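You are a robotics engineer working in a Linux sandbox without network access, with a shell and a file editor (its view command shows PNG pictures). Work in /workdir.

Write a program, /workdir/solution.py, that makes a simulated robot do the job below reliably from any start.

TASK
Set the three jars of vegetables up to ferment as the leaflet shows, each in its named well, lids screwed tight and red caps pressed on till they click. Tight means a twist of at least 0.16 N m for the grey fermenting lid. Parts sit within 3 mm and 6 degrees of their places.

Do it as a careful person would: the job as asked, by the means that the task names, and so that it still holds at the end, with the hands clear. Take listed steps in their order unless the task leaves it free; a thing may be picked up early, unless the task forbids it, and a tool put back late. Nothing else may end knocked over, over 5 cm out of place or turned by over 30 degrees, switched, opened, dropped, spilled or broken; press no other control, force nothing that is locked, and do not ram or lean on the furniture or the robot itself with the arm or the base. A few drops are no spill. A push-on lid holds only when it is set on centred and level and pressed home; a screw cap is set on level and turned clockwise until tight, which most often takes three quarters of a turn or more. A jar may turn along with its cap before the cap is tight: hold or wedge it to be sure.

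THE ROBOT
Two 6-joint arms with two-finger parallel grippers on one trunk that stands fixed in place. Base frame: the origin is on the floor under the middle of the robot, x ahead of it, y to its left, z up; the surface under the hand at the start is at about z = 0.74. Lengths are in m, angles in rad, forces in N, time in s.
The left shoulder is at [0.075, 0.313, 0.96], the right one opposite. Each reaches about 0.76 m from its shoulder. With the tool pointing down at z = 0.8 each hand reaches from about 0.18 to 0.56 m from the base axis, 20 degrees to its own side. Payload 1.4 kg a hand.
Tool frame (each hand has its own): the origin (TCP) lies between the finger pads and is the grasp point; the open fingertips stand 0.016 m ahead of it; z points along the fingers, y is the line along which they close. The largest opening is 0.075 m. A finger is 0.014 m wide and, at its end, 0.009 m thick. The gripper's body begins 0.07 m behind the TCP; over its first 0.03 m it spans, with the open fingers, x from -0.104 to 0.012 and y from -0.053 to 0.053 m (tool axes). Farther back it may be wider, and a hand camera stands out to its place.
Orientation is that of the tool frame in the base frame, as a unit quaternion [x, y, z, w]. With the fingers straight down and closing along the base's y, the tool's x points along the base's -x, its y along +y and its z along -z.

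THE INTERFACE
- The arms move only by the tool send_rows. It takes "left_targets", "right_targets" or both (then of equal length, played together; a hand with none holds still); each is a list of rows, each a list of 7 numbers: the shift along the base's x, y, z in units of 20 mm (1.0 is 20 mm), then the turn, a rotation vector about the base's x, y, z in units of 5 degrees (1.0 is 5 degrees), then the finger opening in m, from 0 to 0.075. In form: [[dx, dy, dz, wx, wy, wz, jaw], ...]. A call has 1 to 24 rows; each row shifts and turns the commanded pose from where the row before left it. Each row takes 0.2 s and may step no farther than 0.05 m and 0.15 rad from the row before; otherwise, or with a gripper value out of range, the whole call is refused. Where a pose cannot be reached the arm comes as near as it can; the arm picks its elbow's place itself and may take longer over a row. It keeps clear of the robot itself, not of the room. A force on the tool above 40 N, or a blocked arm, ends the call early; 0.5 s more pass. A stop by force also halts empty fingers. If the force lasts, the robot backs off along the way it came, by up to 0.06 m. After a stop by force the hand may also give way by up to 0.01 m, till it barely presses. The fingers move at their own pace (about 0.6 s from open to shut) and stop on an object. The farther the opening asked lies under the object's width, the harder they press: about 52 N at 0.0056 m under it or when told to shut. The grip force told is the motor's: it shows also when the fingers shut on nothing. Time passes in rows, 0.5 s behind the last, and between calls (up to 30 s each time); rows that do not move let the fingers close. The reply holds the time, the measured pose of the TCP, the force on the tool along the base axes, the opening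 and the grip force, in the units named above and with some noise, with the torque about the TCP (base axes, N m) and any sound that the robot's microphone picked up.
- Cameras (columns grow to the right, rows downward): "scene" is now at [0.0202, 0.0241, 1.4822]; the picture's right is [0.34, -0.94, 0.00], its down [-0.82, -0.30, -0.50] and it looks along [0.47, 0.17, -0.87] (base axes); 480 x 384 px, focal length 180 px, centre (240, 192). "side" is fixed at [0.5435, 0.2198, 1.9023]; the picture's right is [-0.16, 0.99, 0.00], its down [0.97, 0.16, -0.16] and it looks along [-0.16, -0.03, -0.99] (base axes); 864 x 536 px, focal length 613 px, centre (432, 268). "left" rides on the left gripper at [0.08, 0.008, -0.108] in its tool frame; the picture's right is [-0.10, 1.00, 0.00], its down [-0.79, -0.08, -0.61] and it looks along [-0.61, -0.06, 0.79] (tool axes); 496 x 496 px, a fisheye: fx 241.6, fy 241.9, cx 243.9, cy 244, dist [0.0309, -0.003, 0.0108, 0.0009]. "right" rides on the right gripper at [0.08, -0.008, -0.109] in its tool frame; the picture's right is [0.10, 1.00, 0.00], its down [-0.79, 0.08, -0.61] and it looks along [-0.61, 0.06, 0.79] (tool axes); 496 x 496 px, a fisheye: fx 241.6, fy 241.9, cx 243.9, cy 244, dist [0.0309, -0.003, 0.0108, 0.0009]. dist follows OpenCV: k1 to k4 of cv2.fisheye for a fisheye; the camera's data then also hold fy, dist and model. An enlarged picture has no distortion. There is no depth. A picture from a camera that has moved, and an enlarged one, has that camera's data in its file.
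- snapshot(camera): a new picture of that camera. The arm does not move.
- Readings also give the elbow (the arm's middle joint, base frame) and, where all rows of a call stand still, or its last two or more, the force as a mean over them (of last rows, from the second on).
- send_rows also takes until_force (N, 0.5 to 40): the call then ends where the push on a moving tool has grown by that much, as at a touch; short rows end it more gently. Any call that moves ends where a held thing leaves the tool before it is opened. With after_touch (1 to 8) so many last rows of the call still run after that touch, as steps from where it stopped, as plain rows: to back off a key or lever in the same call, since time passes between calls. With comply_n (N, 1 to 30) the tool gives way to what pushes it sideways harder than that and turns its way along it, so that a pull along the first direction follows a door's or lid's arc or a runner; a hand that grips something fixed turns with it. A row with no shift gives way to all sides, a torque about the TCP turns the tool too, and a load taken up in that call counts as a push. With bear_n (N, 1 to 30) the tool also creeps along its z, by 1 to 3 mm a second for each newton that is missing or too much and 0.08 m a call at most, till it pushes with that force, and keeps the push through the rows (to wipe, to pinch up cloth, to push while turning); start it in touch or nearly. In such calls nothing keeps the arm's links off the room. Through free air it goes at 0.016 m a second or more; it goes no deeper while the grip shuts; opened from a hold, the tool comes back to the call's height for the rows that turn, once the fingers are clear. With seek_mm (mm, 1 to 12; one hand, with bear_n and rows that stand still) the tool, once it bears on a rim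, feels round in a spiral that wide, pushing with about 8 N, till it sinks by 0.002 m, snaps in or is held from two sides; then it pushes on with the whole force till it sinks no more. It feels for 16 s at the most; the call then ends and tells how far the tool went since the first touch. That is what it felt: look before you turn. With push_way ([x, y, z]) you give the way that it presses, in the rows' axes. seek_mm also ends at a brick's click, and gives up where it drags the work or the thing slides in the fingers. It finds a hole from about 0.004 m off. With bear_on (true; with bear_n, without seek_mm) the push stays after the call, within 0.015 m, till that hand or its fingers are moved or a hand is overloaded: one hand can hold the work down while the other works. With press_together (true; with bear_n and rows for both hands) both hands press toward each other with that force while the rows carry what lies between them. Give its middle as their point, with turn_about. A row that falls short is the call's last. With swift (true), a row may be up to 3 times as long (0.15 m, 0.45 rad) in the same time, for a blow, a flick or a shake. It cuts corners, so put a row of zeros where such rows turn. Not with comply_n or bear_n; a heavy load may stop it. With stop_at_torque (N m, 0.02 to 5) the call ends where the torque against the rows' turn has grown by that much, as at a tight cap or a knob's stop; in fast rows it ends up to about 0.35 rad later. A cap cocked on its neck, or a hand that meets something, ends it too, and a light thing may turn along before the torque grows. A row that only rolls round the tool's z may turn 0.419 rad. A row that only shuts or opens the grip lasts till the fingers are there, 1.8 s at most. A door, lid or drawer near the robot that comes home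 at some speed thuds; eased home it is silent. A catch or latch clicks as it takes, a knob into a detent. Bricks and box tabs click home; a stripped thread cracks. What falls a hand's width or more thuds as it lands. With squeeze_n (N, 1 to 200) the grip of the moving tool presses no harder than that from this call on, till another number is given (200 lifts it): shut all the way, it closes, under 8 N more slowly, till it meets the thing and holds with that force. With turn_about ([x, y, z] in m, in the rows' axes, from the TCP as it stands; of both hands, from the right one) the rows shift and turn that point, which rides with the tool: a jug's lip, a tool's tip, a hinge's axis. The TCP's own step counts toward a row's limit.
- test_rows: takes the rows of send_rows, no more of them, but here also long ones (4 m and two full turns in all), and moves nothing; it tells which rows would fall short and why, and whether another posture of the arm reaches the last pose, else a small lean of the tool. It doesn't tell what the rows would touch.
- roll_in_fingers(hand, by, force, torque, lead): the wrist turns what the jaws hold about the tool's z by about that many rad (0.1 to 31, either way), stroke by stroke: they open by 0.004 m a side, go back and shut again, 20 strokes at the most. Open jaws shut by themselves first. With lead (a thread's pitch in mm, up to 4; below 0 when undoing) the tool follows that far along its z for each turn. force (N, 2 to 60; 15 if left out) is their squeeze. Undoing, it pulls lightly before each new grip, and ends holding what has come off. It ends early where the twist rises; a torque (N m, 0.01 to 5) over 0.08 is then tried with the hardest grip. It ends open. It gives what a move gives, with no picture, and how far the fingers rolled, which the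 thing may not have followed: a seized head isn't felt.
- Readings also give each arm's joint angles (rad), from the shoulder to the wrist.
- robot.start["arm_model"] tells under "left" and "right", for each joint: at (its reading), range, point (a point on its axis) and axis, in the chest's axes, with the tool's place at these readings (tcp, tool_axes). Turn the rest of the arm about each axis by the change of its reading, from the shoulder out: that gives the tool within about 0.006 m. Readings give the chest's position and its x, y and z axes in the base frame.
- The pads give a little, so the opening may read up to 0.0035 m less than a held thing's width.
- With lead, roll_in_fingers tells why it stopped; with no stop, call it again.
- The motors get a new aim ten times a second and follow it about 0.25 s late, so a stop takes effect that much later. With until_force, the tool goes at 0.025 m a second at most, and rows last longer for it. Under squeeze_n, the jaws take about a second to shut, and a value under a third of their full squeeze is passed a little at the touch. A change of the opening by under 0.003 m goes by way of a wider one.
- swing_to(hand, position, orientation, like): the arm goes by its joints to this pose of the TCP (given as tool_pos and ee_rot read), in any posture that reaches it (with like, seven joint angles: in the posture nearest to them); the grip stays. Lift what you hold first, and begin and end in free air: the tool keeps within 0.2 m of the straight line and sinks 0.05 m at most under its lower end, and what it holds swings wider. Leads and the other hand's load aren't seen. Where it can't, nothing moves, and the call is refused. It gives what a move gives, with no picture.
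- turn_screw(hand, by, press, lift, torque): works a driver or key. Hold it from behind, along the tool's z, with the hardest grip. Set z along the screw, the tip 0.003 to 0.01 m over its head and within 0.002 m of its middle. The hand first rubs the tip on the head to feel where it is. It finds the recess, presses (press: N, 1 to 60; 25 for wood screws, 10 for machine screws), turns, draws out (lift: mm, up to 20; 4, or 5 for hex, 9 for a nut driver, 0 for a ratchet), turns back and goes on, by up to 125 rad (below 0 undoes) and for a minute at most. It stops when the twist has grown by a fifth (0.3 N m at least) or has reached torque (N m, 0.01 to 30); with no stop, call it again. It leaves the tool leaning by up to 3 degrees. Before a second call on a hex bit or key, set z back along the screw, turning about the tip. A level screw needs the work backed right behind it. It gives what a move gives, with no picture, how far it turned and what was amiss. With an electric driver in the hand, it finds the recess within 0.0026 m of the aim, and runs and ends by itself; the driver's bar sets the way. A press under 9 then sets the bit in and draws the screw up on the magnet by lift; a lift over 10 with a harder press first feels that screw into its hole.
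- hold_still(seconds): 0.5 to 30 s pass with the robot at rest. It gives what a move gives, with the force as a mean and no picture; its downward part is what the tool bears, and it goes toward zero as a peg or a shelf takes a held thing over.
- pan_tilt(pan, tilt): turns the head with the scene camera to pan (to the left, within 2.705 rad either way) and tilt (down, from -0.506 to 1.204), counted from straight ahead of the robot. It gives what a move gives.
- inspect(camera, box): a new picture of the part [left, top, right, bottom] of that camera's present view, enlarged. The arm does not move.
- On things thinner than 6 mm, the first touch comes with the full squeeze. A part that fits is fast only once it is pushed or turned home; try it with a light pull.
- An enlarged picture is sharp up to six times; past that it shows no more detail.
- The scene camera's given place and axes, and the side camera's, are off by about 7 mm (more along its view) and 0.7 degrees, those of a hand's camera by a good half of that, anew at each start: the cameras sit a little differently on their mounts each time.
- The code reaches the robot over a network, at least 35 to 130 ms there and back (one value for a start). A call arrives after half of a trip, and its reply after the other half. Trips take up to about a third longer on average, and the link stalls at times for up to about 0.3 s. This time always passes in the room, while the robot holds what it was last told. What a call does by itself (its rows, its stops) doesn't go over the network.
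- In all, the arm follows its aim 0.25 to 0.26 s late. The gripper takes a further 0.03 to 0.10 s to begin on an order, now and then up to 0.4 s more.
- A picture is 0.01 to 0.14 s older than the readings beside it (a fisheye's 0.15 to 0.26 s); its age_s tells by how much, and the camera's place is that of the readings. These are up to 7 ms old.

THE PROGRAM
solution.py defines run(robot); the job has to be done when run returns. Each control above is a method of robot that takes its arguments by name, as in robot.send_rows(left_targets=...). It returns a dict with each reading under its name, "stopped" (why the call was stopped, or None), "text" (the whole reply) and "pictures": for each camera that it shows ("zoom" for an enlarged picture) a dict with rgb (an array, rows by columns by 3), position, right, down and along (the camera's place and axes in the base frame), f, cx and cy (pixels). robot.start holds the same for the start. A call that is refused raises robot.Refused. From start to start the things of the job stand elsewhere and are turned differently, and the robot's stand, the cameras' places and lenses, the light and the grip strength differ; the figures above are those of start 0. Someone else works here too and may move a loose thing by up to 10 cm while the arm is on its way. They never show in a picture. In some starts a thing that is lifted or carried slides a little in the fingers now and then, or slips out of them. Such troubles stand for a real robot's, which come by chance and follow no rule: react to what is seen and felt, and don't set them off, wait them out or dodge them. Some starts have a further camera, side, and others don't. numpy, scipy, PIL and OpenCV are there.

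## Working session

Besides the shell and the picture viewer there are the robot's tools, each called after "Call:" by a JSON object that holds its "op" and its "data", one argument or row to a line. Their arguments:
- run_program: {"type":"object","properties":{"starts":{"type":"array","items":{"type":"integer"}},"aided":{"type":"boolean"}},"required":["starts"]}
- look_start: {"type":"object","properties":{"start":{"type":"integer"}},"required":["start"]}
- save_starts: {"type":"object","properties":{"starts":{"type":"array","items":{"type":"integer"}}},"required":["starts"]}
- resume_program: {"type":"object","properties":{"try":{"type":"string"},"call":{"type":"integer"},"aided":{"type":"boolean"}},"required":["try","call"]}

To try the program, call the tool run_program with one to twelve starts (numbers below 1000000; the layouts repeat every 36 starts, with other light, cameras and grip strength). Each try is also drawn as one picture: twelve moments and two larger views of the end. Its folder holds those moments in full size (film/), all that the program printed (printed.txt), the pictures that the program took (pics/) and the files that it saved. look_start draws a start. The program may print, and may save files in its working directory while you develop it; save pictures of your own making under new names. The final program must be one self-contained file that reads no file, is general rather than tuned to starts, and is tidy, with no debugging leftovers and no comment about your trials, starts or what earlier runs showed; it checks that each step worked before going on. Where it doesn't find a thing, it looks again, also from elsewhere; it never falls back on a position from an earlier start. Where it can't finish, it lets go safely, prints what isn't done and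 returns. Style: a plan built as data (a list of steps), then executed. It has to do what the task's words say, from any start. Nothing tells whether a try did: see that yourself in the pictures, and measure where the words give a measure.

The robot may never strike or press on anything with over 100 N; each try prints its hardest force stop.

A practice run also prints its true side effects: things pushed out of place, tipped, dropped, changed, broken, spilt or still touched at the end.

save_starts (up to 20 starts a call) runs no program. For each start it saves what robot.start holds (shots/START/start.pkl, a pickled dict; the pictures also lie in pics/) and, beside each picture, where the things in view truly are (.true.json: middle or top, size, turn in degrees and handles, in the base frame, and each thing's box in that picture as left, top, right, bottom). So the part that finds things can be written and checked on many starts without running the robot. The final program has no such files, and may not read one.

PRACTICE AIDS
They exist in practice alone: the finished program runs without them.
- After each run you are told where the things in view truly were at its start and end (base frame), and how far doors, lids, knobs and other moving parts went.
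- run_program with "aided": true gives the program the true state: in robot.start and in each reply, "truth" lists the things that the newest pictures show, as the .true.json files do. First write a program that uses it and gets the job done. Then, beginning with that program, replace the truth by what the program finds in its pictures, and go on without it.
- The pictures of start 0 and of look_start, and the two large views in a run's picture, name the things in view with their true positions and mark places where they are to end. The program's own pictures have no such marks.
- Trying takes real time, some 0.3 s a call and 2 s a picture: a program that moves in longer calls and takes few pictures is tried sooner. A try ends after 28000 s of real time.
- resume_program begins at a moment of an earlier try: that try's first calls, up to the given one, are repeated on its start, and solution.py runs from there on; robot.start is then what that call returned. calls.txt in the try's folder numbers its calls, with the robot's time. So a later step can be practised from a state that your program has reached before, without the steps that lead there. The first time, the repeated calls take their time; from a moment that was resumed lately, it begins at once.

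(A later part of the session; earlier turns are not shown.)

```bash
cd /workdir/dev; cat src/00_geometry.py src/10_shapes.py
```

```text
"""Sets three jars of vegetables up to ferment: jars, weights, lids, airlocks, floats, caps.

Things are found by fitting their outlines to the pictures. One Kalman filter holds their poses
together with the errors of the arms and of the cameras' mounts, so that each look serves both.
The job itself is the list of steps from make_plan(), which run() carries out.
"""
import contextlib
import copy
import itertools
from dataclasses import dataclass, replace

import cv2
import numpy as np
from numpy.linalg import norm
from scipy.spatial.transform import Rotation

MM = 1e-3
DEG = np.pi / 180
TABLE_Z, TABLE_SIZE = 0.74, np.array([0.55, 1.17])
UP = np.array([0.0, 0.0, 1.0])


class Trouble(Exception):
    """A step did not go as it should; the text says what was seen or felt."""


class Moved(Trouble):
    """Something is not where it was, but its new place is known."""


class Hindered(Trouble):
    """The arm could not do as it should, and had better try another way."""


# ---------------------------------------------------------------------------- geometry

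def unit(v):
    return v / (norm(v, axis=-1, keepdims=True) + 1e-12)


def pose(place=(0.0, 0.0, 0.0), axes=np.eye(3)):
    """Homogeneous transform; both parts may have leading dimensions."""
    place, axes = np.asarray(place, float), np.asarray(axes, float)
    out = np.zeros(np.broadcast_shapes(place.shape[:-1], axes.shape[:-2]) + (4, 4))
    out[..., :3, :3], out[..., :3, 3], out[..., 3, 3] = axes, place, 1.0
    return out


def turn(rotvec):
    rotvec = np.asarray(rotvec, float)
    return Rotation.from_rotvec(rotvec.reshape(-1, 3)).as_matrix().reshape(rotvec.shape + (3,))


def rotvec_of(axes):
    return Rotation.from_matrix(axes).as_rotvec()


def nudge(twist):
    """Transform for a small shift and turn."""
    return pose(twist[..., :3], turn(twist[..., 3:]))


def spin(angle):
    return pose(axes=turn(np.asarray(angle, float)[..., None] * UP))


def inverse(frame):
    axes = np.swapaxes(frame[..., :3, :3], -1, -2)
    return pose(-(axes @ frame[..., :3, 3:])[..., 0], axes)


def carry(frame, points):
    """Points (rows) given in a frame, expressed outside it."""
    if frame.ndim == 2:
        return points @ frame[:3, :3].T + frame[:3, 3]
    rows = frame[..., :3, :].reshape(-1, 4) @ np.c_[points, np.ones(len(points))].T
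    return np.swapaxes(rows.reshape(frame.shape[:-2] + (3, len(points))), -1, -2)


def adjoint(frame):
    """Matrix that expresses a twist given in a frame outside it."""
    axes = frame[:3, :3]
    return np.block([[axes, np.cross(frame[:3, 3], axes.T).T], [np.zeros((3, 3)), axes]])


def lean(frame):
    """Angle between a frame's z and the vertical."""
    return np.arccos(np.clip(frame[..., 2, 2], -1, 1))


def raised(frame, height):
    return pose(np.asarray(height, float)[..., None] * UP) @ frame


def grid(*ranges):
    return np.stack(np.meshgrid(*ranges, indexing="ij"), -1).reshape(-1, len(ranges))


def span(half, step):
    count = int(np.ceil(half / step))
    return np.arange(-count, count + 1) * step


def pointing(heading, tilt):
    """Tool axes with the fingers leaning by tilt from straight down toward heading."""
    lean_axes = turn(np.asarray(tilt, float)[..., None] * np.array([0.0, -1.0, 0.0]))
    return spin(heading)[..., :3, :3] @ lean_axes @ np.diag([-1.0, 1.0, -1.0])


# ---------------------------------------------------------------------------- kinematics

UPPER_ARM, FOREARM, FOREARM_BEND = 0.264, np.hypot(0.245, 0.06), np.arctan2(0.06, 0.245)
SHOULDER_OUT, WRIST_LINK = 0.02, 0.074
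WRIST_IN_TOOL = np.array([-0.0439, 0.0, -0.1663])
ARM_FOOT = {"left": np.array([0.06, 0.3, 0.96]), "right": np.array([0.06, -0.3, 0.96])}
# Joints as used here: swing, shoulder, elbow, wrist pitch, wrist yaw, roll, alike for both arms.
JOINT_LOW = np.array([-2.5, -1.5, FOREARM_BEND + 0.39, -1.5, -1.35, -2.02])
JOINT_HIGH = np.array([2.5, 2.02, 2.9, 1.5, 1.35, 2.02])
JOINT_SPARE = np.array([0.08, 0.036, 0.08, 0.036, 0.18, 0.036])    # how far these limits may be overstepped


def chain(side, joints):
    """A point on each joint's axis, those axes and the tool's pose."""
    swing, shoulder, elbow, bend, yaw, roll = np.moveaxis(joints[..., None], -2, 0)
    out = np.concatenate([np.cos(swing), np.sin(swing), 0 * swing], -1)
    across = np.cross(UP, out)
    fore, pitch = shoulder + elbow - FOREARM_BEND, shoulder + elbow + bend - np.pi / 2
    link = np.cos(pitch) * out - np.sin(pitch) * UP
    back = -np.sin(pitch) * out - np.cos(pitch) * UP
    z = np.cos(yaw) * link + np.sin(yaw) * across
    x = np.cos(roll) * back + np.sin(roll) * np.cross(z, back)
    steps = [ARM_FOOT[side] + 0 * out, SHOULDER_OUT * out,
             UPPER_ARM * (np.sin(shoulder) * out + np.cos(shoulder) * UP),
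             FOREARM * (np.sin(fore) * out + np.cos(fore) * UP), WRIST_LINK * link, 0 * out]
    points = np.cumsum(np.stack(steps, -2), -2)
    axes = np.stack([UP + 0 * out, across, across, across, -back, z], -2)
    tool = np.stack([x, np.cross(z, x), z], -1)
    return points, axes, pose(points[..., 5, :] - tool @ WRIST_IN_TOOL, tool)


def solve_joints(side, tool):
    """Joints for a tool pose; the elbow is straight where the pose is too far."""
    x, z = tool[..., :3, 0], tool[..., :3, 2]
    wrist = tool[..., :3, 3] + tool[..., :3, :3] @ WRIST_IN_TOOL - ARM_FOOT[side]
    swing = np.arctan2(wrist[..., 1], wrist[..., 0])
    out = np.stack([np.cos(swing), np.sin(swing), 0 * swing], -1)
    pitch = np.arctan2(-z[..., 2], (z * out).sum(-1))
    yaw = np.arcsin(np.clip((z * np.cross(UP, out)).sum(-1), -1, 1))
    ahead = (wrist * out).sum(-1) - SHOULDER_OUT - WRIST_LINK * np.cos(pitch)
    above = wrist[..., 2] + WRIST_LINK * np.sin(pitch)
    fold = np.arccos(np.clip((ahead ** 2 + above ** 2 - UPPER_ARM ** 2 - FOREARM ** 2)
                             / (2 * UPPER_ARM * FOREARM), -1, 1))
    shoulder = np.arctan2(ahead, above) - np.arctan2(FOREARM * np.sin(fold), UPPER_ARM + FOREARM * np.cos(fold))
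    elbow = fold + FOREARM_BEND
    back = -np.sin(pitch)[..., None] * out - np.cos(pitch)[..., None] * UP
    roll = np.arctan2((x * np.cross(z, back)).sum(-1), (x * back).sum(-1))
    return np.stack([swing, shoulder, elbow, pitch - shoulder - elbow + np.pi / 2, yaw, roll], -1)


def joint_room(joints):
    """Angle left to the nearest joint limit; negative beyond it."""
    return np.minimum(joints - JOINT_LOW, JOINT_HIGH - joints).min(-1)


# ---------------------------------------------------------------------------- shapes

@dataclass
class Lathe:
    """A surface of revolution: (radius, height) in mm from the bottom up."""
    profile: tuple
    solid: bool = True
    rings: tuple = ()     # corners whose whole circle shows
    hidden: tuple = ()    # corners whose circle does not show
    faint: bool = False   # shows only in close pictures or from the side
    sunk: float = 0.0     # how far up it lies in the hollow of the part's foot


@dataclass
class Shape:
    height: float
    lathes: tuple = ()
    prism: tuple = ()     # length along y and the cross-section's corners (x, z), in mm
    bodies: tuple = ()    # cylinders (radius, bottom, top) in mm that fill the thing out
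    dye: tuple = ()       # points in mm that show its colour
    falls: tuple = ()     # degrees by which it may lean once it has fallen


def ring(radius, height, count=12):
    return tuple((radius * np.cos(a), radius * np.sin(a), height) for a in np.arange(count) * 2 * np.pi / count)


def block(length, width, height):
    return length, ((-width / 2, 0), (width / 2, 0), (width / 2, height), (-width / 2, height))


SHAPES = {
    "jar": Shape(0.105, (Lathe(((26.3, 2.8), (26.3, 70.6)), rings=(1,)), Lathe(((25.6, 103.9),), False, (0,)),
                         Lathe(((22.85, 103.9),), False, (0,)), Lathe(((29.1, 25), (29.1, 84)), False, (), (0, 1), True)),
                 bodies=((29, 0, 105),), dye=ring(17, 66), falls=(90,)),
    "weight": Shape(0.0293, (Lathe(((20.55, 0.3), (20.55, 8.7), (19.4, 11.3))),
                             Lathe(((6.85, 11.3), (6.85, 27.7), (4.9, 29.3)), hidden=(0,))),
                    bodies=((20.6, 0, 11), (7, 11, 29.3)), dye=ring(15, 6), falls=(127, 180)),
    "lid": Shape(0.0278, (Lathe(((29.7, 0), (29.7, 15.2))), Lathe(((11, 15.5), (11, 26.7), (10.1, 27.8))),
                          Lathe(((6.2, 27.8),), False, (0,)), Lathe(((26, 0.6),), False, (0,), sunk=0.6)),
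                 bodies=((30, 0, 15.5), (11, 15.5, 28)), dye=ring(25, 8), falls=(90, 148, 180)),
    "airlock": Shape(0.068, (Lathe(((17, 18.5), (17, 68)), False, (1,)), Lathe(((15.1, 68),), False, (0,)),
                             Lathe(((15.1, 18.9),), False, (0,)), Lathe(((3.95, 19.4), (3.95, 50.5), (2.6, 51.8))),
                             Lathe(((2.3, 0), (4, 5), (4, 15)), False, (), (1, 2), True)),
                     bodies=((4, 0, 18), (17, 18, 68)), falls=(90, 180)),
    "float": Shape(0.03, (Lathe(((10.4, 0), (10.4, 29), (9.3, 29.9))), Lathe(((6.75, 1.3),), False, (0,), sunk=1.3)),
                   bodies=((10.5, 0, 30),), dye=ring(6, 18), falls=(90, 180)),
    "cap": Shape(0.012, (Lathe(((20.4, 0), (20.4, 11.4), (19.3, 12))), Lathe(((17.4, 0.7),), False, (0,), sunk=0.7)),
                 bodies=((20.5, 0, 12),), dye=ring(14, 7), falls=(90, 180)),
    "well": Shape(0.0177, (Lathe(((30.4, 17.7),), False, (0,)),)),
    "stand": Shape(0.028, prism=block(300, 92, 27.7),
                   dye=tuple(itertools.product((-34, 34), (-138, -50, 50, 138), (27.7,)))),
    "rack": Shape(0.017, prism=block(200, 50, 17), dye=tuple(itertools.product((-15, 15), (-88, -30, 30, 88), (17,)))),
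    "leaflet": Shape(0.265, prism=(420, ((0, 0), (120, 0), (144, 265))),
                     dye=tuple((144 * up, y, 265 * up) for up in (0.05, 0.3, 0.58, 0.85) for y in (-195, -75, 75, 195))),
}
WELL_FLOOR, WELL_PITCH = 0.010, 0.1
VEGETABLES = ("kraut", "beet", "carrot")
# Colours against the table's: log red/green, log blue/green and log brightness.
COLOURS = {
    "kraut": (0.05, -0.6, 0.12), "beet": (0.68, 0.08, -0.9), "carrot": (0.66, -0.76, -0.25),
    "weight": (0.34, -0.3, -0.44), "lid": (0.07, -0.04, -0.62), "float": (0.28, -1.16, 0.15),
    "cap": (1.16, -0.2, -0.8), "stand": (0.43, -0.51, -0.12), "rack": (0.14, -0.2, 0.36), "leaflet": (0.15, -0.2, 0.25),
}


def lathe_outline(lathe, eye, step):
    """Points and tangents of a lathe's outline as seen from eye."""
    profile = np.array(lathe.profile, float) * MM
    facing, away = np.arctan2(eye[1], eye[0]), max(np.hypot(eye[0], eye[1]), 1e-6)
    rises = np.diff(profile, axis=0)
    grazing = np.arccos(np.clip((profile[:-1, 0] + rises[:, 0] * (eye[2] - profile[:-1, 1]) / rises[:, 1]) / away, -1, 1))
    seen = [np.pi * (eye[2] < profile[0, 1]), *grazing, np.pi * (eye[2] > profile[-1, 1])]
    for corner, (radius, height) in enumerate(profile):
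        low, high = sorted(seen[corner:corner + 2])
        low *= corner not in lathe.rings
        count = int((high - low) * radius / min(step, radius / 4) + 0.5) * (corner not in lathe.hidden)
        arc = low + (high - low) * (np.arange(count) + 0.5) / max(count, 1)
        arc = facing + np.r_[arc, -arc]
        yield np.c_[radius * np.cos(arc), radius * np.sin(arc), height + 0 * arc, -np.sin(arc), np.cos(arc), 0 * arc]
    for start, rise, angle in zip(profile, rises, grazing):
        count = int(norm(rise) / step) * (0 < angle < np.pi)
        line = start + rise * (np.arange(count)[:, None] + 0.5) / max(count, 1)
        for way in (facing - angle, facing + angle):
            plane = np.array([[np.cos(way), np.sin(way), 0], [0, 0, 1]])
            yield np.c_[line @ plane, np.tile(unit(rise) @ plane, (count, 1))]


def line_outline(start, end, step):
    count = max(int(norm(end - start) / step), 1)
    points = start + (end - start) * (np.arange(count)[:, None] + 0.5) / count
    return np.c_[points, np.tile(unit(end - start), (count, 1))]


def prism_faces(prism):
    """Outward normals and offsets of a prism's faces: the long ones, then the two ends."""
    section = np.insert(np.array(prism[1], float) * MM, 1, 0, axis=1)
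    normals = unit(np.cross([0, 1, 0], np.roll(section, -1, 0) - section))
    offsets = np.r_[(normals * section).sum(1), [prism[0] * MM / 2] * 2]
    return section, np.r_[normals, [[0, -1, 0], [0, 1, 0]]], offsets


def prism_outline(prism, eye, step):
    section, normals, offsets = prism_faces(prism)
    shows = normals @ eye > offsets
    ends = normals[-2:] * offsets[-1]
    for face, (corner, following) in enumerate(zip(section, np.roll(section, -1, 0))):
        if shows[face] or shows[(face - 1) % len(section)]:
            yield line_outline(corner + ends[0], corner + ends[1], step)
        for end, end_shows in zip(ends, shows[-2:]):
            if shows[face] or end_shows:
                yield line_outline(corner + end, following + end, step)


def behind_cylinder(points, eye, radius, bottom, top):
    ray = eye - points
    a = (ray[:, :2] ** 2).sum(1) + 1e-12
    b = (points[:, :2] * ray[:, :2]).sum(1)
    square = b * b - a * ((points[:, :2] ** 2).sum(1) - radius ** 2)
    root = np.sqrt(np.maximum(square, 0))
    cuts = (np.array([[bottom], [top]]) - points[:, 2]) / (ray[:, 2] + 1e-12)
    enter = np.maximum(np.maximum((-b - root) / a, cuts.min(0)), 0)
    return (square > 0) & (enter < np.minimum(np.minimum((root - b) / a, cuts.max(0)), 1))


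def behind_prism(points, eye, prism):
    _, normals, offsets = prism_faces(prism)
    rate = (eye - points) @ normals.T + 1e-12
    cuts = (offsets - points @ normals.T) / rate
    return np.where(rate < 0, cuts, 0).max(1).clip(0) < np.where(rate > 0, cuts, 1).min(1).clip(None, 1)


def outline(shape, eye, step):
    """Rows of point and tangent on all edges that a shape shows to eye, in its own frame."""
    if shape.prism:
        return np.concatenate(list(prism_outline(shape.prism, eye, 3 * step)))
    parts, plain = [], step < 1.8 * MM or eye[2] < 0.5 * norm(eye[:2])
    for lathe in (lathe for lathe in shape.lathes if plain or not lathe.faint):
        rows = np.concatenate(list(lathe_outline(lathe, eye, step)))
        for other in shape.lathes:
            if other.solid and other is not lathe:
                (radius, bottom), top = other.profile[0], other.profile[-1][1]
                rows = rows[~behind_cylinder(rows[:, :3] - lathe.sunk * MM * UP, eye, *np.array([radius - 0.3, bottom + 0.3, top - 0.3]) * MM)]
        parts.append(rows)
    return np.concatenate(parts)


def hidden_by(shape, points, eye):
    """Which points a shape hides from eye, all in its frame."""
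    points = points + 1.5 * MM * unit(eye - points)
    if shape.prism:
        return behind_prism(points, eye, shape.prism)
    hidden = np.zeros(len(points), bool)
    for lathe in shape.lathes:
        if lathe.solid:
            (radius, bottom), top = lathe.profile[0], lathe.profile[-1][1]
            hidden |= behind_cylinder(points, eye, (radius + 0.7) * MM, bottom * MM, (top + 0.7) * MM)
    return hidden


def hull_of(shape):
    """Corners of a hull round a shape."""
    if shape.prism:
        return np.array([(x, y, z) for x, z in shape.prism[1] for y in (-shape.prism[0] / 2, shape.prism[0] / 2)]) * MM
    return np.array([point for radius, *heights in shape.bodies for z in heights for point in ring(radius, z)]).reshape(-1, 3) * MM


def stances(shape, angles, count=24):
    """Poses of a part that rests over the origin, leaning by each of these degrees toward all sides."""
    found = []
    for angle in angles:
        tipped = pose(axes=turn([0, angle * DEG, 0])) @ pose(-shape.height / 2 * UP)
        resting = raised(tipped, -carry(tipped, hull_of(shape))[:, 2].min())
        found += list(spin(np.arange(count if angle % 180 else 1) * 2 * np.pi / count) @ resting)
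    return found


def shape_distance(shape, points):
    """Signed distance from points in a shape's frame to it."""
    if shape.prism:
        _, normals, offsets = prism_faces(shape.prism)
        over = points @ normals.T - offsets
        return np.where(over.max(-1) > 0, norm(over.clip(0), axis=-1), over.max(-1))
    radial, height = np.hypot(points[..., 0], points[..., 1]), points[..., 2]
    nearest = np.full(radial.shape, np.inf)
    for radius, bottom, top in np.array(shape.bodies).reshape(-1, 3) * MM:
        out, over = radial - radius, np.maximum(bottom - height, height - top)
        nearest = np.minimum(nearest, np.hypot(out.clip(0), over.clip(0)) + np.maximum(out, over).clip(None, 0))
    return nearest


# The gripper in its tool frame, in mm; a finger's y counts from its inner face.
FINGER_EDGES = (((6, 0, 16), (-6, 0, 16), (-30, 0.8, -10.4)), ((6, 3, 16), (6, 7.65, -10.6), (6, 12.8, -23)))
FINGER_HULL = ((7, -1, 17), (-7, -1, 17), (7, 4.5, 17), (-32, -1, -10), (-106, -1, -48), (8, -1, -60),
               (7, 11, -10), (8, 33, -42), (8, 33, -60))
PALM_HULL = tuple(itertools.product((-105, 14), (-62, 62), (-50, -125)))


def on_finger(corners, opening, way):
    return (np.array(corners) * MM + [0, opening / 2, 0]) * [1, way, 1]


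def finger_outline(opening):
    lines = [on_finger(edge, opening, way) for edge in FINGER_EDGES for way in (-1, 1)]
    return np.concatenate([line_outline(start, end, 0.7 * MM)[1:-1] for line in lines for start, end in zip(line, line[1:])])
```

```bash
cd /workdir/dev; cat src/70_job.py | head -420
```

```text
# ---------------------------------------------------------------------------- the job

@dataclass
class Step:
    """One entry of the plan: a method of the Worker, and for "fit" the part and its jar."""
    action: str
    kind: str = ""
    vegetable: str = ""
    tries: int = 0
    done: bool = False

    def __str__(self):
        return f"{self.kind} for the {self.vegetable}" if self.kind else self.action.replace("_", " ")


def make_plan():
    """The leaflet's steps in its order, each for the three jars."""
    def fit(*kinds):
        return [Step("fit", kind, vegetable) for kind in kinds for vegetable in VEGETABLES]

    return [Step("look_round"), Step("make_room"), *fit("jar", "weight", "lid"),
            Step("make_room"), *fit("airlock", "float", "cap"), Step("look_round")]


def fills_grip(arm):
    return abs(arm.opening - arm.part.width + 0.001) < 0.004


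def is_tight(twists):
    return any(sum(twist > share * TIGHT_TWIST for twist in twists) >= count for share, count in ((1.6, 1), (1.0, 2), (0.87, 4)))


def seat_on(thing, base):
    """Where a thing's foot is in the frame of its base."""
    return (inverse(base.frame) @ thing.frame)[:3, 3]


def is_inside(thing, base):
    """Whether a part has passed the mouth of its base."""
    foot = seat_on(thing, base)
    return norm(foot[:2]) < 0.006 and foot[2] < PARTS[thing.kind].mouth - 0.0045


def in_grip(arm, height):
    """A point of the held part's axis, in the tool's frame."""
    return carry(inverse(arm.frame) @ arm.held.frame, height * UP)


def tilt_of(arm):
    """How the hand leans when the part that it holds is upright."""
    axis = (inverse(arm.frame) @ arm.held.frame)[:3, 2]
    return np.array([np.arctan2(-axis[0], -axis[2])])


def release_height(arm):
    """How low the held part's foot is to go on its base; round a float, the fingertips must stay over the rim."""
    if arm.held.kind != "float":
        return arm.part.release
    tips = carry(inverse(arm.held.frame) @ arm.frame, np.array([[0.007, 0, 0.016], [-0.007, 0, 0.016]]))
    return np.clip(arm.part.mouth + 0.004 - tips[:, 2].min(), arm.part.release, arm.part.mouth - 0.008)


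def holding_for(arm, base, grasp):
    """A function that gives the tool pose which has the held part's foot so high on base()."""
    def tool(height):
        seat = inverse(arm.frame) @ arm.held.frame
        mismatch = (grasp @ seat)[:2, :2]
        twirl = np.arctan2(mismatch[1, 0] - mismatch[0, 1], np.trace(mismatch))
        return base() @ pose(height * UP) @ spin(twirl) @ inverse(seat)
    return tool


class Worker:
    """Carries out the steps of the plan, checking each by sight and by feel."""

    MOST_TRIES = 8

    def __init__(self, robot):
        self.robot, belief = robot, Belief()
        self.arms = {side: Arm(robot, belief, side) for side in ARM_FOOT}
        self.sight = Sight(robot, belief, self.arms)
        self.planner = Planner(self.sight)
        self.trouble, self.last_aim, self.last_base = None, None, None
        self.fumbles, self.excused, self.combed_for = 0, set(), set()

    # ---- getting about

    @staticmethod
    def park_joints(arm):
        way = np.sign(ARM_FOOT[arm.side][1])
        return solve_joints(arm.side, pose([0.1, 0.62 * way, 1.02], pointing(1.45 * way, 0.25)))

    def park(self, arm):
        if not arm.parked:
            goal = self.park_joints(arm)
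            arm.travel([goal] if self.sight.table is None else self.planner.route(arm, goal, np.inf))
            arm.parked = True

    def go_over(self, arm, aim, thing=None):
        """Takes a hand to the pose aim(), pausing higher up for a look while its place is vague."""
        for other in self.arms.values():
            if other is not arm:
                self.park(other)
        self.last_aim = arm.side, aim()
        for height in (0.1, 0.05):
            if thing and arm.doubt(arm.joints_for(aim()), thing) > 0.006:
                inward = unit((ARM_FOOT[arm.side] - aim()[:3, 3]) * [1, 1, 0])
                stops = arm.joints_for(pose(height * UP + np.arange(0, 0.2, 0.02)[:, None] * inward) @ aim())
                stops = stops[joint_room(stops) > 0.05]
                if len(stops):
                    gaps = self.planner.gaps(arm, stops, WIDE_OPEN, self.planner.obstacles())
                    arm.travel(self.planner.route(arm, stops[gaps.clip(None, 0.015).argmax()]))
                    self.sight.glance(arm.side)
        arm.travel(self.planner.route(arm, arm.joints_for(aim())))

    # ---- looking

    def lost(self):
        return {thing for thing in self.sight.things if thing.kind in PARTS and not thing.known}

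    def look_at(self, point, arms):
        """Looks the table over round a point, with the handiest of these hands."""
        arm, tool = self.planner.viewpoint(point, arms)
        if arm:
            arm.jaw = WIDE_OPEN
            self.go_over(arm, lambda: tool)
            self.sight.comb(arm.side, point)

    def take_bearings(self, arm):
        """Has a hand that is new to the work look down on a crowded spot, to learn how the arm truly stands."""
        if arm.side not in self.sight.aimed:
            spots = np.array([thing.middle for thing, _ in self.sight.placed() if thing.kind not in ("rack", "leaflet")])
            crowds = (norm(spots[:, None] - spots, axis=2) < 0.15).sum(1)
            away = norm((spots - ARM_FOOT[arm.side])[:, :2], axis=1)
            self.look_at(spots[(crowds - 60 * (away - 0.5).clip(0)).argmax()], [arm])

    def look_round(self, step=None):
        """Looks the table over with the head's camera and, for what that does not show, with the hands'."""
        for arm in self.arms.values():
            self.park(arm)
        if self.sight.table is None or not self.sight.one("well").known:
            self.robot.pan_tilt(pan=0.25 + 0.1 * np.sin(2.0 * step.tries - 2.0) if step else 0.25, tilt=0.9)
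            self.robot.hold_still(seconds=0.5)
        self.sight.survey()
        if self.lost() - self.combed_for:
            self.combed_for = self.lost()
            last_seen = max((thing.last_seen for thing in self.lost()), key=norm)
            for middle in sorted(self.sight.cells(2, 5).mean(1), key=lambda middle: norm(middle - last_seen)):
                if self.lost():
                    self.look_at(middle, self.arms.values())
            self.combed_for = self.lost()

    def check_loose(self, arm, thing):
        """Makes sure from where the hand hovers that a thing and its neighbours are there, and measures it closely."""
        before = thing.middle
        look, verdicts = self.sight.glance(arm.side)
        said = self.sight.peer(arm.side, [thing])[thing], verdicts.get(thing)
        missed = said[0] is False or said == (None, False)
        if (missed or thing.strayed or thing.match < 0.7 or lean(thing.frame) > 1) and self.sight.rests_otherwise(arm.side, thing):
            raise Moved(f"the {thing.kind} does not rest as it seemed to")
        if missed:
            mirage = thing.shape, thing.frame
            self.sight.lose(thing)
            self.sight.search([look], [thing.kind], before, fallen=True)
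            self.sight.mirages += [mirage] * (not thing.known)
            raise (Moved if thing.known else Trouble)(f"the {thing.kind} is not where it was")
        gone = {other for other, there in verdicts.items() if there is False and other.is_loose()} - self.excused - {thing}
        if gone:
            self.excused |= gone
            raise Trouble(f"one {gone.pop().kind} is not where it was")
        if norm(thing.middle - before) > 0.012:
            raise Moved(f"the {thing.kind} has shifted")

    def check_base(self, arm, base):
        """Makes sure that what the held part goes onto is there, and measures both closely."""
        verdicts = self.sight.glance(arm.side)[1]
        closely = self.sight.peer(arm.side, [base, arm.held])
        if closely[base] is False and not verdicts.get(self.sight.one("stand") if base.kind == "well" else base):
            if base.kind == "airlock":
                self.sight.lose(base)
            raise Trouble(f"the {base.kind} is not where it was")
        if closely[arm.held] is False and not verdicts.get(arm.held):
            raise Trouble(f"the {arm.held.kind} has turned in the fingers")

    def check_seat(self, arm, thing, base, strict):
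        """Looks whether a part that was let go sits in its place."""
        part = PARTS[thing.kind]
        seen = self.sight.peer(arm.side, [thing], [base])[thing]
        for height in (part.seat, part.mouth - 0.012, part.mouth):
            if not seen:
                thing.put(base, pose(height * UP), spreads(2, 3, 3), spreads(2, 3, 4))
                seen = self.sight.glance(arm.side)[1].get(thing)
        if not seen:
            self.leave_on(thing, base, part.seat)
        if seen is False and thing.kind in ("airlock", "float", "cap"):
            self.sight.lose(thing)
            raise Trouble(f"the {thing.kind} is not on the {base.kind}")
        seat = inverse(base.frame) @ thing.frame
        aside, over = norm(carry(seat, thing.shape.height / 2 * UP)[:2]), seat[2, 3] - part.seat
        amiss = over > 0.008 or strict and (over > 0.0025 or lean(seat) > 4.5 * DEG or aside > 0.0024 and not part.press)
        thing.home = not amiss or thing.kind == "float" and seat[2, 3] < part.release
        if amiss:
            raise Moved(f"the {thing.kind} sits {aside / MM:.1f} mm aside, {over / MM:.1f} mm high and leans {lean(seat) / DEG:.0f} degrees")

    # ---- taking and leaving

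    def reach_for(self, move):
        """Brings the hand to its grasp on a thing, looking on the way."""
        arm, thing, part = move.arm, move.thing, move.part
        opening = part.opening if thing.is_loose() else min(part.width + part.wider + 0.004, WIDE_OPEN)

        def grasp(height=0.0):
            return raised(thing.frame @ move.grasp, height)

        self.take_bearings(arm)
        arm.jaw = opening
        self.go_over(arm, lambda: grasp(part.hover), thing)
        if thing.is_loose():
            self.check_loose(arm, thing)
        else:
            self.sight.glance(arm.side)
        arm.settle(grasp(part.hover), GRASP_POINT, 3 * MM)
        arm.glide(grasp(0.002))
        if self.sight.peer(arm.side, [thing])[thing] is False and thing.is_loose() and lean(thing.frame) < 1:
            self.sight.lose(thing)
            raise Trouble(f"the {thing.kind} is not at the fingertips")
        arm.settle(grasp(), GRASP_POINT, 1.3 * MM)

    def pick(self, move):
        self.reach_for(move)
        self.take_up(move.arm, move.thing, move.part)
        self.fumbles = 0

    def drag(self, move):
        """Presses lightly on a thing, draws it along the table and looks where it has got to."""
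        arm, thing = move.arm, move.thing
        self.reach_for(move)
        way = pose((move.place - thing.frame)[:3, 3])
        path = arm.paced(arm.line_to(way @ arm.frame), 0.006)
        arm.bear(DRAG_PRESS, arm.joints)
        arm.drive(path, False, DRAG_PRESS)
        arm.bear(0.0, path[-1])
        self.sight.lay(thing, way @ thing.frame, 10)
        thing.strayed = True
        arm.rise(move.part.hover)
        with contextlib.suppress(Moved):
            self.check_loose(arm, thing)

    def relocate(self, move):
        """Brings a thing to another place on the table."""
        if move.part.drags:
            self.drag(move)
        elif move.part.low:
            self.put_down(self.hand_over(move))
        elif move.place is None:
            self.pick(move)
            self.put_down(move.arm)
        else:
            self.pick(move)
            self.set_on_table(move.arm, move.place)

    @staticmethod
    def take_up(arm, thing, part):
        """Shuts the fingers on a thing, which squares it up between the pads."""
        arm.part = part
        arm.grip(0.0)
        if not fills_grip(arm):
            raise Hindered(f"the fingers shut to {arm.opening:.4f} m on the {thing.kind}")
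        seat = inverse(arm.frame) @ thing.frame
        axis = seat[:3, 2]
        square = turn(unit(np.cross(axis, axis * [1, 0, 1])) * np.arcsin(abs(axis[1]))) @ seat[:3, :3]
        point = carry(seat, part.grasp * UP) * [1, 0, 1]
        thing.put(arm, pose(point, square) @ pose(-part.grasp * UP),
                  np.array([1.0 * MM, 0.4 * MM, 1.0 * MM, 0.6 * DEG, 0.6 * DEG, 0.6 * DEG]),
                  np.array([5 * MM, 0.3 * MM, 5 * MM, 0.5 * DEG, 8 * DEG, 0.5 * DEG]), point)
        arm.held = thing

    @staticmethod
    def let_go(arm, wider):
        arm.held = None
        arm.grip(min(arm.part.width + wider, WIDE_OPEN))

    def leave_on(self, thing, base, height):
        """Takes a part to rest on its base, which may have shifted under it."""
        if base.kind == "jar":
            self.sight.belief.loosen(base.part, spreads(1.2 if thing.kind == "lid" else 0.4, 0, 0))
        thing.put(base, pose(height * UP), spreads(*PARTS[thing.kind].play), spreads(2, 4, 3))

    def set_on_table(self, arm, place):
        thing = arm.held
        seated = holding_for(arm, lambda: place, self.planner.grasps(arm, thing, place, arm.part, tilt_of(arm))[1][0])
        arm.rise(0.025)
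        self.go_over(arm, lambda: raised(seated(0.0), 0.02))
        self.sight.glance(arm.side)
        self.sight.peer(arm.side, [thing])
        arm.glide(raised(seated(0.0), 0.004))
        arm.settle(raised(seated(0.0), 0.004), in_grip(arm, 0), 3 * MM)
        for _ in range(3):
            over = (thing.frame - place)[2, 3]
            if over > 0.0005 and arm.felt()[0][2] < 6:
                arm.shift(-(over + 0.001) * UP, in_grip(arm, 0), free=False)
        self.sight.lay(thing, pose((thing.frame - place)[:3, 3] * [1, 1, 0]) @ place, 2)
        self.let_go(arm, 0.02)
        arm.rise(arm.part.hover)
        if self.sight.peer(arm.side, [thing])[thing] is False:
            self.sight.lose(thing)
            raise Trouble(f"the {thing.kind} does not stay where it was set")

    def put_down(self, arm):
        """Sets what a hand holds on the handiest free spot, upright if that can be done."""
        thing, tilt = arm.held, tilt_of(arm)
        thing.strayed = True
        spots = self.planner.free_spots(thing, arm, arm, self.planner.obstacles(), np.fmod(tilt[0], np.pi / 2))
        places = [pose(spot) @ stance for spot in spots for stance in stances(thing.shape, (0, *thing.shape.falls), 8)]
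        self.set_on_table(arm, min(places, key=lambda place: 5 * lean(place)
                                   + self.planner.grasps(arm, thing, place, arm.part, tilt)[0][0]))

    def hand_over(self, move):
        """Picks a fallen part up by its foot and lets the other hand take it by its top; gives that hand."""
        giver, thing, part = move.arm, move.thing, PARTS[move.thing.kind]
        taker = next(arm for arm in self.arms.values() if arm is not giver)
        self.take_bearings(taker)
        self.pick(move)
        giver.rise(0.04)
        frame, grasp = self.planner.meeting(giver, taker)
        giver.travel(self.planner.route(giver, giver.joints_for(frame @ inverse(thing.frame) @ giver.frame)))
        self.sight.peer(giver.side, [thing])

        def reaching(distance):
            return thing.frame @ raised(grasp, distance)

        taker.jaw = part.opening
        taker.travel(self.planner.route(taker, taker.joints_for(reaching(STANDOFF))))
        self.sight.glance(taker.side)
        try:
            for distance in (part.hover, 0.003, 0.0):
                if not self.sight.peer(taker.side, [thing])[thing] and distance:
                    raise Trouble(f"the {thing.kind} is not to be seen in the other hand")
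                taker.glide(reaching(distance))
                taker.settle(reaching(distance), GRASP_POINT, 1.5 * MM)
            self.take_up(taker, thing, part)
            self.let_go(giver, 0.02)
        finally:
            if not taker.held:
                taker.grip(part.opening)
            taker.glide(pose(STANDOFF * thing.frame[:3, 2]) @ taker.frame)
        return taker

    def make_room(self, step):
        """Moves the parts that the hands could not get at once the jars and what goes on them stand in the way."""
        for thing in self.sight.things:
            for _ in range(3):
                move = thing.is_loose() and self.planner.way_out(thing)
                if move:
                    self.relocate(move)
                if not (move and move.part.drags):
                    break

    # ---- fitting

    def lower_in(self, arm, base, tool):
        """Lines the held part up over the mouth of its base and lowers it in, a little aside if it keeps catching."""
        thing, part, release = arm.held, arm.part, release_height(arm)
        over, inside = part.mouth + 0.004, max(part.mouth - 0.007, release)
        for aside in np.array([(0, 0, 0), (0, 0, 0), (2, 0, 0), (-2, 0, 0), (0, 2, 0), (0, -2, 0)]) * MM:
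            aside = pose(carry(spin(tilt_and_heading(arm.frame)[1]), aside))
            arm.glide(aside @ tool(over))
            for _ in range(3):
                before = tool(over)
                self.sight.peer(arm.side, [base, thing])
                arm.settle(aside @ tool(over), in_grip(arm, 0), 1.1 * MM)
                if norm(carry(tool(over) - before, in_grip(arm, 0))) < 1.5 * MM:
                    break
            for _ in range(2):
                arm.shift(carry(aside @ tool(inside) - arm.frame, in_grip(arm, 0)), in_grip(arm, 0), free=False)
                if seat_on(thing, base)[2] < inside + 0.002:
                    return arm.glide(aside @ tool(release), 0.006, free=False)
                if arm.felt()[0][2] > 6:
                    break
            self.sight.belief.loosen(base.part, spreads(0.6 * (base.kind == "jar"), 0, 0))
        raise Trouble(f"the {thing.kind} does not go onto the {base.kind}")

    def turning(self, arm, angle, level):
        """Joints that turn the held lid clockwise along its thread, by this angle or as far as they stay steady."""
        angles = np.arange(0, angle, TURN_STEP * np.sign(angle))
        axis = pose(arm.held.frame[:3, 3])
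        path = arm.joints_for(raised(axis @ spin(-angles) @ inverse(axis) @ arm.frame, -THREAD_PITCH * angles / (2 * np.pi)))
        ease = self.planner.ease(arm, path, arm.held)
        return path[:1 + (ease[1:] > np.clip(ease[0], -0.35, level) - 0.04).cumprod().sum()]

    def screw_down(self, arm, jar):
        """Turns the lid stroke by stroke until it is tight, pressing the jar into its well so that it stays."""
        turned, twists = 0.0, []
        for _ in range(20):
            grasp, level = self.planner.stroke(arm, arm.held)
            arm.rest()
            path, row = self.turning(arm, 3.6, level), 0
            while row + 1 < len(path) and not is_tight(twists):
                late = turned + row * TURN_STEP > 5 or max(twists, default=0) > TIGHT_TWIST / 2
                start, row = row, min(row + (5 if late else 10), len(path) - 1)
                arm.drive(path[start:row + 1], False, WEDGING_PRESS if late else 14.0)
                force, torque = arm.felt()
                if norm(force[:2]) > 13:
                    break
                twists.append(torque[2])
            arm.bear(0.0, path[row])
            turned += row * TURN_STEP
            if is_tight(twists):
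                return
            if turned > 6 * np.pi:
                break
            self.regrip(arm, jar, grasp)
        raise Trouble("the lid does not get tight")

    def regrip(self, arm, jar, grasp):
        """Lets the lid go, turns the open hand back round it and takes it again."""
        lid, part = arm.held, arm.part
        axis = pose(lid.frame[:3, 3])
        self.leave_on(lid, jar, seat_on(lid, jar)[2])
        self.let_go(arm, WIDE_OPEN)
```

```bash
cd /workdir/dev; cat src/70_job.py | tail -n +421; cat src/50_arm.py
```

```text
        away = spin(-np.arctan2(*(axis[:3, 3] - ARM_FOOT[arm.side])[1::-1]))
        tilts, headings = np.linspace(tilt_and_heading(away @ arm.frame), tilt_and_heading(away @ grasp), 12).T
        arm.travel(arm.joints_for(axis @ inverse(away) @ part.held_at(headings, tilts)))
        self.sight.peer(arm.side, [lid])
        arm.settle(pose(lid.frame[:3, 3]) @ grasp, GRASP_POINT, 1.3 * MM)
        self.take_up(arm, lid, part)

    def drive_home(self, arm, base, tool):
        """Seats a part that has passed the mouth of its base: by screwing, by pressing or by centring it to drop."""
        thing, part, touching = arm.held, arm.part, arm.joints
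        if thing.kind == "lid":
            arm.bear(part.press, touching)
            return self.screw_down(arm, base)
        if thing.kind == "cap":
            for force in (8.0, 14.0, 20.0, 26.0, 32.0):
                if not arm.clicked:
                    arm.bear(force, touching)
        elif part.press:
            for force in (part.press / 2, part.press):
                arm.bear(force, touching)
        if part.press:
            arm.rest()
        release = release_height(arm)
        self.sight.peer(arm.side, [base, thing])
        if not part.press:
            for _ in range(2):
                arm.settle(tool(release), in_grip(arm, thing.shape.height / 2), 0.8 * MM)
        if seat_on(thing, base)[2] > release + 0.004:
            raise Trouble(f"the {thing.kind} does not go home")

    def base_of(self, kind, vegetable):
        onto = PARTS[kind].onto
        return self.sight.one("well", vegetable) if onto == "well" else self.sitting(onto, vegetable)

    def sitting(self, kind, vegetable):
        """The part of this kind that sits on a vegetable's stack, if there is one."""
        base = self.base_of(kind, vegetable)
        return next((thing for thing in self.sight.all(kind) if base and thing.parent is base), None)

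    def fetch(self, step, base):
        """Takes the step's part in hand, by way of the table where no arm can do it all; gives that arm."""
        for _ in range(5):
            sitting = self.sitting(step.kind, step.vegetable)
            things = [sitting] if sitting else [thing for thing in self.sight.all(step.kind)
                                                if thing.is_loose() and thing.colour in (step.kind, step.vegetable)]
            if not things:
                if step.tries % 3 == 2:
                    self.combed_for, self.sight.mirages = set(), []
                raise Trouble(f"no {step.kind} is to be seen")
            move = self.planner.best_move(things, base)
            if not np.isfinite(move.cost):
                break
            if move.place is None and move.part is PARTS[step.kind]:
                self.pick(move)
                return move.arm
            self.relocate(move)
        raise Trouble(f"no {step.kind} is within reach")

    def fit(self, step):
        """Puts one part in its place."""
        base = self.last_base = self.base_of(step.kind, step.vegetable)
        arm = self.busy_arm()
        if arm and (arm.part != PARTS[step.kind] or arm.held.colour not in (step.kind, step.vegetable) or self.fumbles > 1):
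            self.put_down(arm)
        arm = self.busy_arm() or self.fetch(step, base)
        thing, part, arm.clicked = arm.held, arm.part, False
        if is_inside(thing, base):
            tool = holding_for(arm, lambda: base.frame, inverse(base.frame) @ arm.frame)
            if thing.kind == "lid":
                arm.drive(self.turning(arm, -0.9, 0.0), False, 14.0)
        else:
            arm.rise(0.025)
            cost, grasps = self.planner.fittings(arm, thing, base, tilt_of(arm))
            if not np.isfinite(cost[0]):
                raise Trouble(f"the {thing.kind} cannot be fitted as it is held")
            tool = holding_for(arm, lambda: base.frame, grasps[0])
            self.go_over(arm, lambda: tool(part.mouth + 0.025), base)
            self.check_base(arm, base)
            self.lower_in(arm, base, tool)
        self.drive_home(arm, base, tool)
        self.leave_on(thing, base, part.seat)
        thing.home = thing.kind == "float"
        self.let_go(arm, part.wider)
        arm.rise(part.hover + 0.01)
        self.check_seat(arm, thing, base, strict=step.tries < self.MOST_TRIES / 2)
        if thing.kind == "cap" and not arm.clicked and step.tries < 3:
            thing.home = False
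            raise Moved("the cap did not click")

    # ---- going through the plan

    def busy_arm(self):
        return next((arm for arm in self.arms.values() if arm.held), None)

    def free_hand(self, arm):
        """Finds out what a hand still holds, leaves a part that is in its place there, and draws the hand up."""
        thing, base = arm.held, self.last_base
        if thing:
            arm.grip(0.0)
            if not fills_grip(arm):
                self.sight.lose(thing)
                self.last_aim = arm.held = None
            elif base and base.is_known() and base.kind == arm.part.onto and arm.part.press and is_inside(thing, base):
                self.leave_on(thing, base, seat_on(thing, base)[2])
                arm.held = None
        if not arm.held and not arm.jaw and arm.opening > 0.003 and arm.part:
            arm.grip(min(arm.opening + arm.part.wider, WIDE_OPEN))
        arm.rise(0.045)

    def recover(self, tries):
        """After trouble: takes the hands out of the work and, if they are empty, looks everything over."""
        trouble, self.trouble = self.trouble, None
        for arm in self.arms.values():
            if not arm.parked:
                self.free_hand(arm)
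        if isinstance(trouble, Hindered) and self.last_aim:
            self.planner.grudges.append(self.last_aim)
        self.fumbles += 1
        self.sight.unsettle(0.3 * np.clip(tries - 1, 0, 2))
        if not self.busy_arm() and self.sight.one("well").known:
            self.look_round()

    def is_done(self, step):
        if not step.kind:
            return step.done
        thing = self.sitting(step.kind, step.vegetable)
        return bool(thing and thing.home)

    def next_step(self, plan):
        """The first step that is still to do and can be done: all that comes before it on its jar is done."""
        given_up = set()
        for step in plan:
            if not self.is_done(step) and step.vegetable not in given_up:
                if step.tries < self.MOST_TRIES:
                    return step
                if not self.sight.one("well").known:
                    break
                given_up |= {step.vegetable} - {""}
        return None

    def attempt(self, step):
        step.tries += 1
        try:
            if self.trouble:
                self.recover(step.tries - 1)
                step.tries -= 1
                return
            getattr(self, step.action)(step)
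            step.done, self.planner.grudges = True, []
        except Exception as trouble:
            print(f"{step}: {trouble}")
            self.trouble = None if isinstance(trouble, Moved) else trouble

    def finish(self):
        """Sets down what is still held and takes the hands clear."""
        for arm in self.arms.values():
            for _ in range(3):
                try:
                    if self.trouble and not arm.parked:
                        self.free_hand(arm)
                    if arm.held:
                        self.put_down(arm)
                    self.park(arm)
                    break
                except Exception as trouble:
                    print(f"clearing the {arm.side} hand: {trouble}")
                    self.trouble = trouble


def run(robot):
    plan, worker = make_plan(), Worker(robot)
    while step := worker.next_step(plan):
        worker.attempt(step)
    worker.finish()
    undone = [str(step) for step in plan if step.kind and not worker.is_done(step)]
    print("Not done: " + ", ".join(undone) if undone else "All three jars are set up.")
# ---------------------------------------------------------------------------- moving

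WIDE_OPEN = 0.075
GRASP_POINT = np.array([0.0, 0.0, 0.011])


class Arm(ArmModel):
    """Drives one arm, leading each joint by as much as friction and weight hold it back."""

    FRICTION = np.array([0.07, 0.25, 0.1, 0.45, 0.45, 0.45]) * DEG
    STIFFNESS = np.array([300.0, 290.0, 290.0, 12.0, 12.0, 8.0])
    SAG_CHANGE = np.r_[np.array([0.08, 0.15, 0.15, 0.3, 0.25, 0.2]) * DEG, [0.7 * MM] * 3]
    JITTER = 0.8 * MM

    def __init__(self, robot, belief, side):
        super().__init__(belief, side, robot.start)
        self.robot, self.reply = robot, robot.start
        self.aim = self.read_tool(robot.start)
        self.sag, self.sag_cov = np.zeros(9), 4 * np.diag(self.SAG_CHANGE ** 2)
        self.jaw, self.held, self.part = WIDE_OPEN, None, None
        self.aim_lost = self.parked = self.clicked = False

    def send(self, aims):
        """Sends the commanded pose through these poses."""
        for first in range(0, len(aims), 24):
            poses = np.concatenate([[self.aim], aims[first:first + 24]])
            turns = rotvec_of(poses[1:, :3, :3] @ np.swapaxes(poses[:-1, :3, :3], 1, 2))
            rows = np.c_[np.diff(poses[:, :3, 3], axis=0) / 0.02, turns / (5 * DEG), np.full(len(turns), self.jaw)]
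            self.reply = self.robot.send_rows(**{self.side + "_targets": rows.round(7).tolist()})
            self.aim, self.opening = poses[-1], self.reply[self.side + "_grip_width"]
            self.follow(self.read_tool(self.reply))
            self.clicked |= any(sound in self.reply["text"].lower() for sound in ("click", "snap"))
            if self.reply["stopped"] or "out of reach" in self.reply["text"]:
                self.aim, self.aim_lost = self.aim_for(self.joints), True
                raise Hindered(f"the {self.side} arm was stopped: {self.reply['stopped'] or 'out of reach'}")

    def aim_for(self, joints):
        """The pose to command for these joints: they sag, and the tool as a whole stays a little off."""
        joints = np.clip(joints + self.sag[:6], JOINT_LOW - JOINT_SPARE, JOINT_HIGH + JOINT_SPARE)
        return pose(self.sag[6:]) @ chain(self.side, joints)[2]

    def grip(self, jaw):
        self.jaw = float(jaw)
        self.send([self.aim])
        self.sag_cov += np.diag(self.SAG_CHANGE ** 2) / 2

    def slopes(self, joints, point):
        """How a point of the tool moves, and the tool turns, with each joint: (..., joint, 6)."""
        points, axes, tool = chain(self.side, joints)
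        return np.concatenate([np.cross(axes, (tool @ [*point, 1])[..., None, :3] - points), axes], -1)

    def straining(self, joints, press):
        """How far the joints must be led for the hand to press straight down with this force."""
        return -np.asarray(press)[..., None] * self.slopes(joints + self.bent(joints), GRASP_POINT)[..., 2] / self.STIFFNESS

    def paced(self, corners, pace):
        """Joints row by row along these corners, starting and ending gently."""
        corners = np.array([self.joints, *corners])
        fine = np.concatenate([np.linspace(a, b, 12, endpoint=False) for a, b in zip(corners, corners[1:])] + [corners[-1:]])
        shifts = norm(np.diff(chain(self.side, fine)[2][:, :3, 3], axis=0), axis=1)
        rows = np.r_[0, np.cumsum(np.maximum(shifts / pace, abs(np.diff(fine, axis=0)).sum(1) / min(5 * pace, 0.13)))]
        count = int(np.ceil(rows[-1] + 1.5))
        weights = np.minimum(np.minimum(0.45 * np.arange(1, count + 1), 0.25 * np.arange(count, 0, -1) ** 1.3), 1.0)
        while weights.sum() < rows[-1]:
            weights = np.insert(weights, len(weights) // 2, 1.0)
        marks = np.cumsum(weights) / weights.sum() * rows[-1]
        return np.stack([np.interp(marks, rows, column) for column in fine.T], 1)

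    def drive(self, path, free=True, press=0.0):
        """Plays joints row by row, pressing straight down with this force (one, or one for each row).

        In free air, what is left over corrects the later commands.
        """
        path = np.clip(path, JOINT_LOW - JOINT_SPARE / 2, JOINT_HIGH + JOINT_SPARE / 2)
        start, resting, sense, commands = self.joints, self.joints, np.zeros(6), []
        for joints in path:
            ahead = joints - resting
            moves = (abs(ahead) > 0.25 * self.FRICTION) | (ahead * sense > 1e-5)
            sense, resting = np.where(moves, np.sign(ahead), sense), np.where(moves, joints, resting)
            commands.append(resting + self.FRICTION * sense)
        commands = np.array(commands) + self.straining(path, press)
        aimed = solve_joints(self.side, pose(-self.sag[6:]) @ self.aim) - self.sag[:6]
        ramp = np.linspace(aimed, commands[0], int(abs(commands[0] - aimed).sum() / 0.14) + 2)[1:]
        self.parked = False
        self.send(self.aim_for(np.r_[ramp, commands[1:], commands[-1:]]))
        if free and norm((chain(self.side, path[-1])[2] - chain(self.side, self.joints)[2])[:3, 3]) > 0.02 + 0.03 * self.aim_lost:
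            if norm(self.felt()[0]) < 10:
                self.aim, self.aim_lost = self.aim_for(self.joints), True
            raise Hindered(f"the {self.side} arm did not get where it should")
        if free and self.aim_lost:
            self.aim, self.aim_lost = self.aim_for(self.joints + self.FRICTION * sense), False
        elif free:
            self.learn_sag(resting - self.joints, sense != 0, norm(resting - start))

    def learn_sag(self, miss, moved, way):
        per_shift = np.linalg.pinv(self.slopes(self.joints, np.zeros(3)).T)[:, :3]
        slopes = np.c_[np.eye(6), per_shift]
        noise = per_shift @ per_shift.T * self.JITTER ** 2 + np.diag((0.4 * self.FRICTION + ~moved) ** 2)
        self.sag_cov += np.diag(self.SAG_CHANGE ** 2) * min(0.03 + way, 1.0)
        gain = self.sag_cov @ slopes.T @ np.linalg.inv(slopes @ self.sag_cov @ slopes.T + noise)
        self.sag += gain @ miss.clip(-0.03, 0.03)
        self.sag_cov -= gain @ slopes @ self.sag_cov

    def travel(self, corners, pace=0.04):
        self.drive(self.paced(corners, pace))

    def line_to(self, tool):
        """Joints along the straight way to a true tool pose."""
        here = self.frame
        shares = np.linspace(0, 1, 5)[1:, None]
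        axes = turn(shares * rotvec_of(tool[:3, :3] @ here[:3, :3].T)) @ here[:3, :3]
        corners = self.joints_for(pose(here[:3, 3] + shares * (tool - here)[:3, 3], axes))
        if joint_room(corners).min() < -0.08:
            raise Hindered(f"the {self.side} arm does not reach")
        return corners

    def glide(self, tool, pace=0.012, free=True):
        """Moves straight to a true tool pose."""
        self.drive(self.paced(self.line_to(tool), pace), free)

    def rise(self, height):
        """Lifts the hand straight up, as far as it reaches."""
        tools = raised(self.frame, np.linspace(height, 0, 8, endpoint=False))
        able = joint_room(self.joints_for(tools)) > -0.03
        if able.any():
            self.glide(tools[able.argmax()])

    def shift(self, way, point, free=True):
        """Shifts a point of the tool a little with the stiff joints alone; the wrist stays put."""
        slopes = self.slopes(self.joints + self.bent(self.joints), point)[:3, :3]
        step = np.linalg.solve(slopes @ slopes.T + 0.015 ** 2 * np.eye(3), slopes @ way)
        shares = np.linspace(0, 1, int(norm(way) / 0.004) + 2)[1:, None]
        self.drive(self.joints + shares * np.r_[step, 0, 0, 0], free)

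    def settle(self, tool, point, within):
        """Corrects until a point of the tool is where this pose would have it; gives what is left."""
        if norm(rotvec_of(tool[:3, :3] @ self.frame[:3, :3].T)) > 1.2 * DEG:
            self.glide(tool)
        for _ in range(3):
            miss = carry(tool - self.frame, point)
            if norm(miss * [1, 1, 0.6]) < within:
                break
            self.shift(miss, point)
        return norm(carry(tool - self.frame, point))

    def bear(self, force, joints):
        """Presses straight down from these joints, at which the hand just touches."""
        self.drive([joints] * 3, False, np.linspace(force / 2, force, 3))

    def rest(self):
        """Takes the strain off a hand whose load touches something."""
        for _ in range(3):
            self.drive([self.joints], False)
            if norm(self.felt()[0]) < 6:
                break

    def felt(self):
        """The force on the tool and the torque about its grasp point."""
        force = np.array(self.reply[self.side + "_wrist_force"])
        return force, self.reply[self.side + "_torque"] - np.cross(self.frame[:3, :3] @ GRASP_POINT, force)

    def doubt(self, joints, thing):
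        """How far off the tool may be at these joints, against a thing."""
        return np.sqrt(np.trace(self.belief.spread(relative(self.locate(joints), thing.locate())[1][:3])))
```

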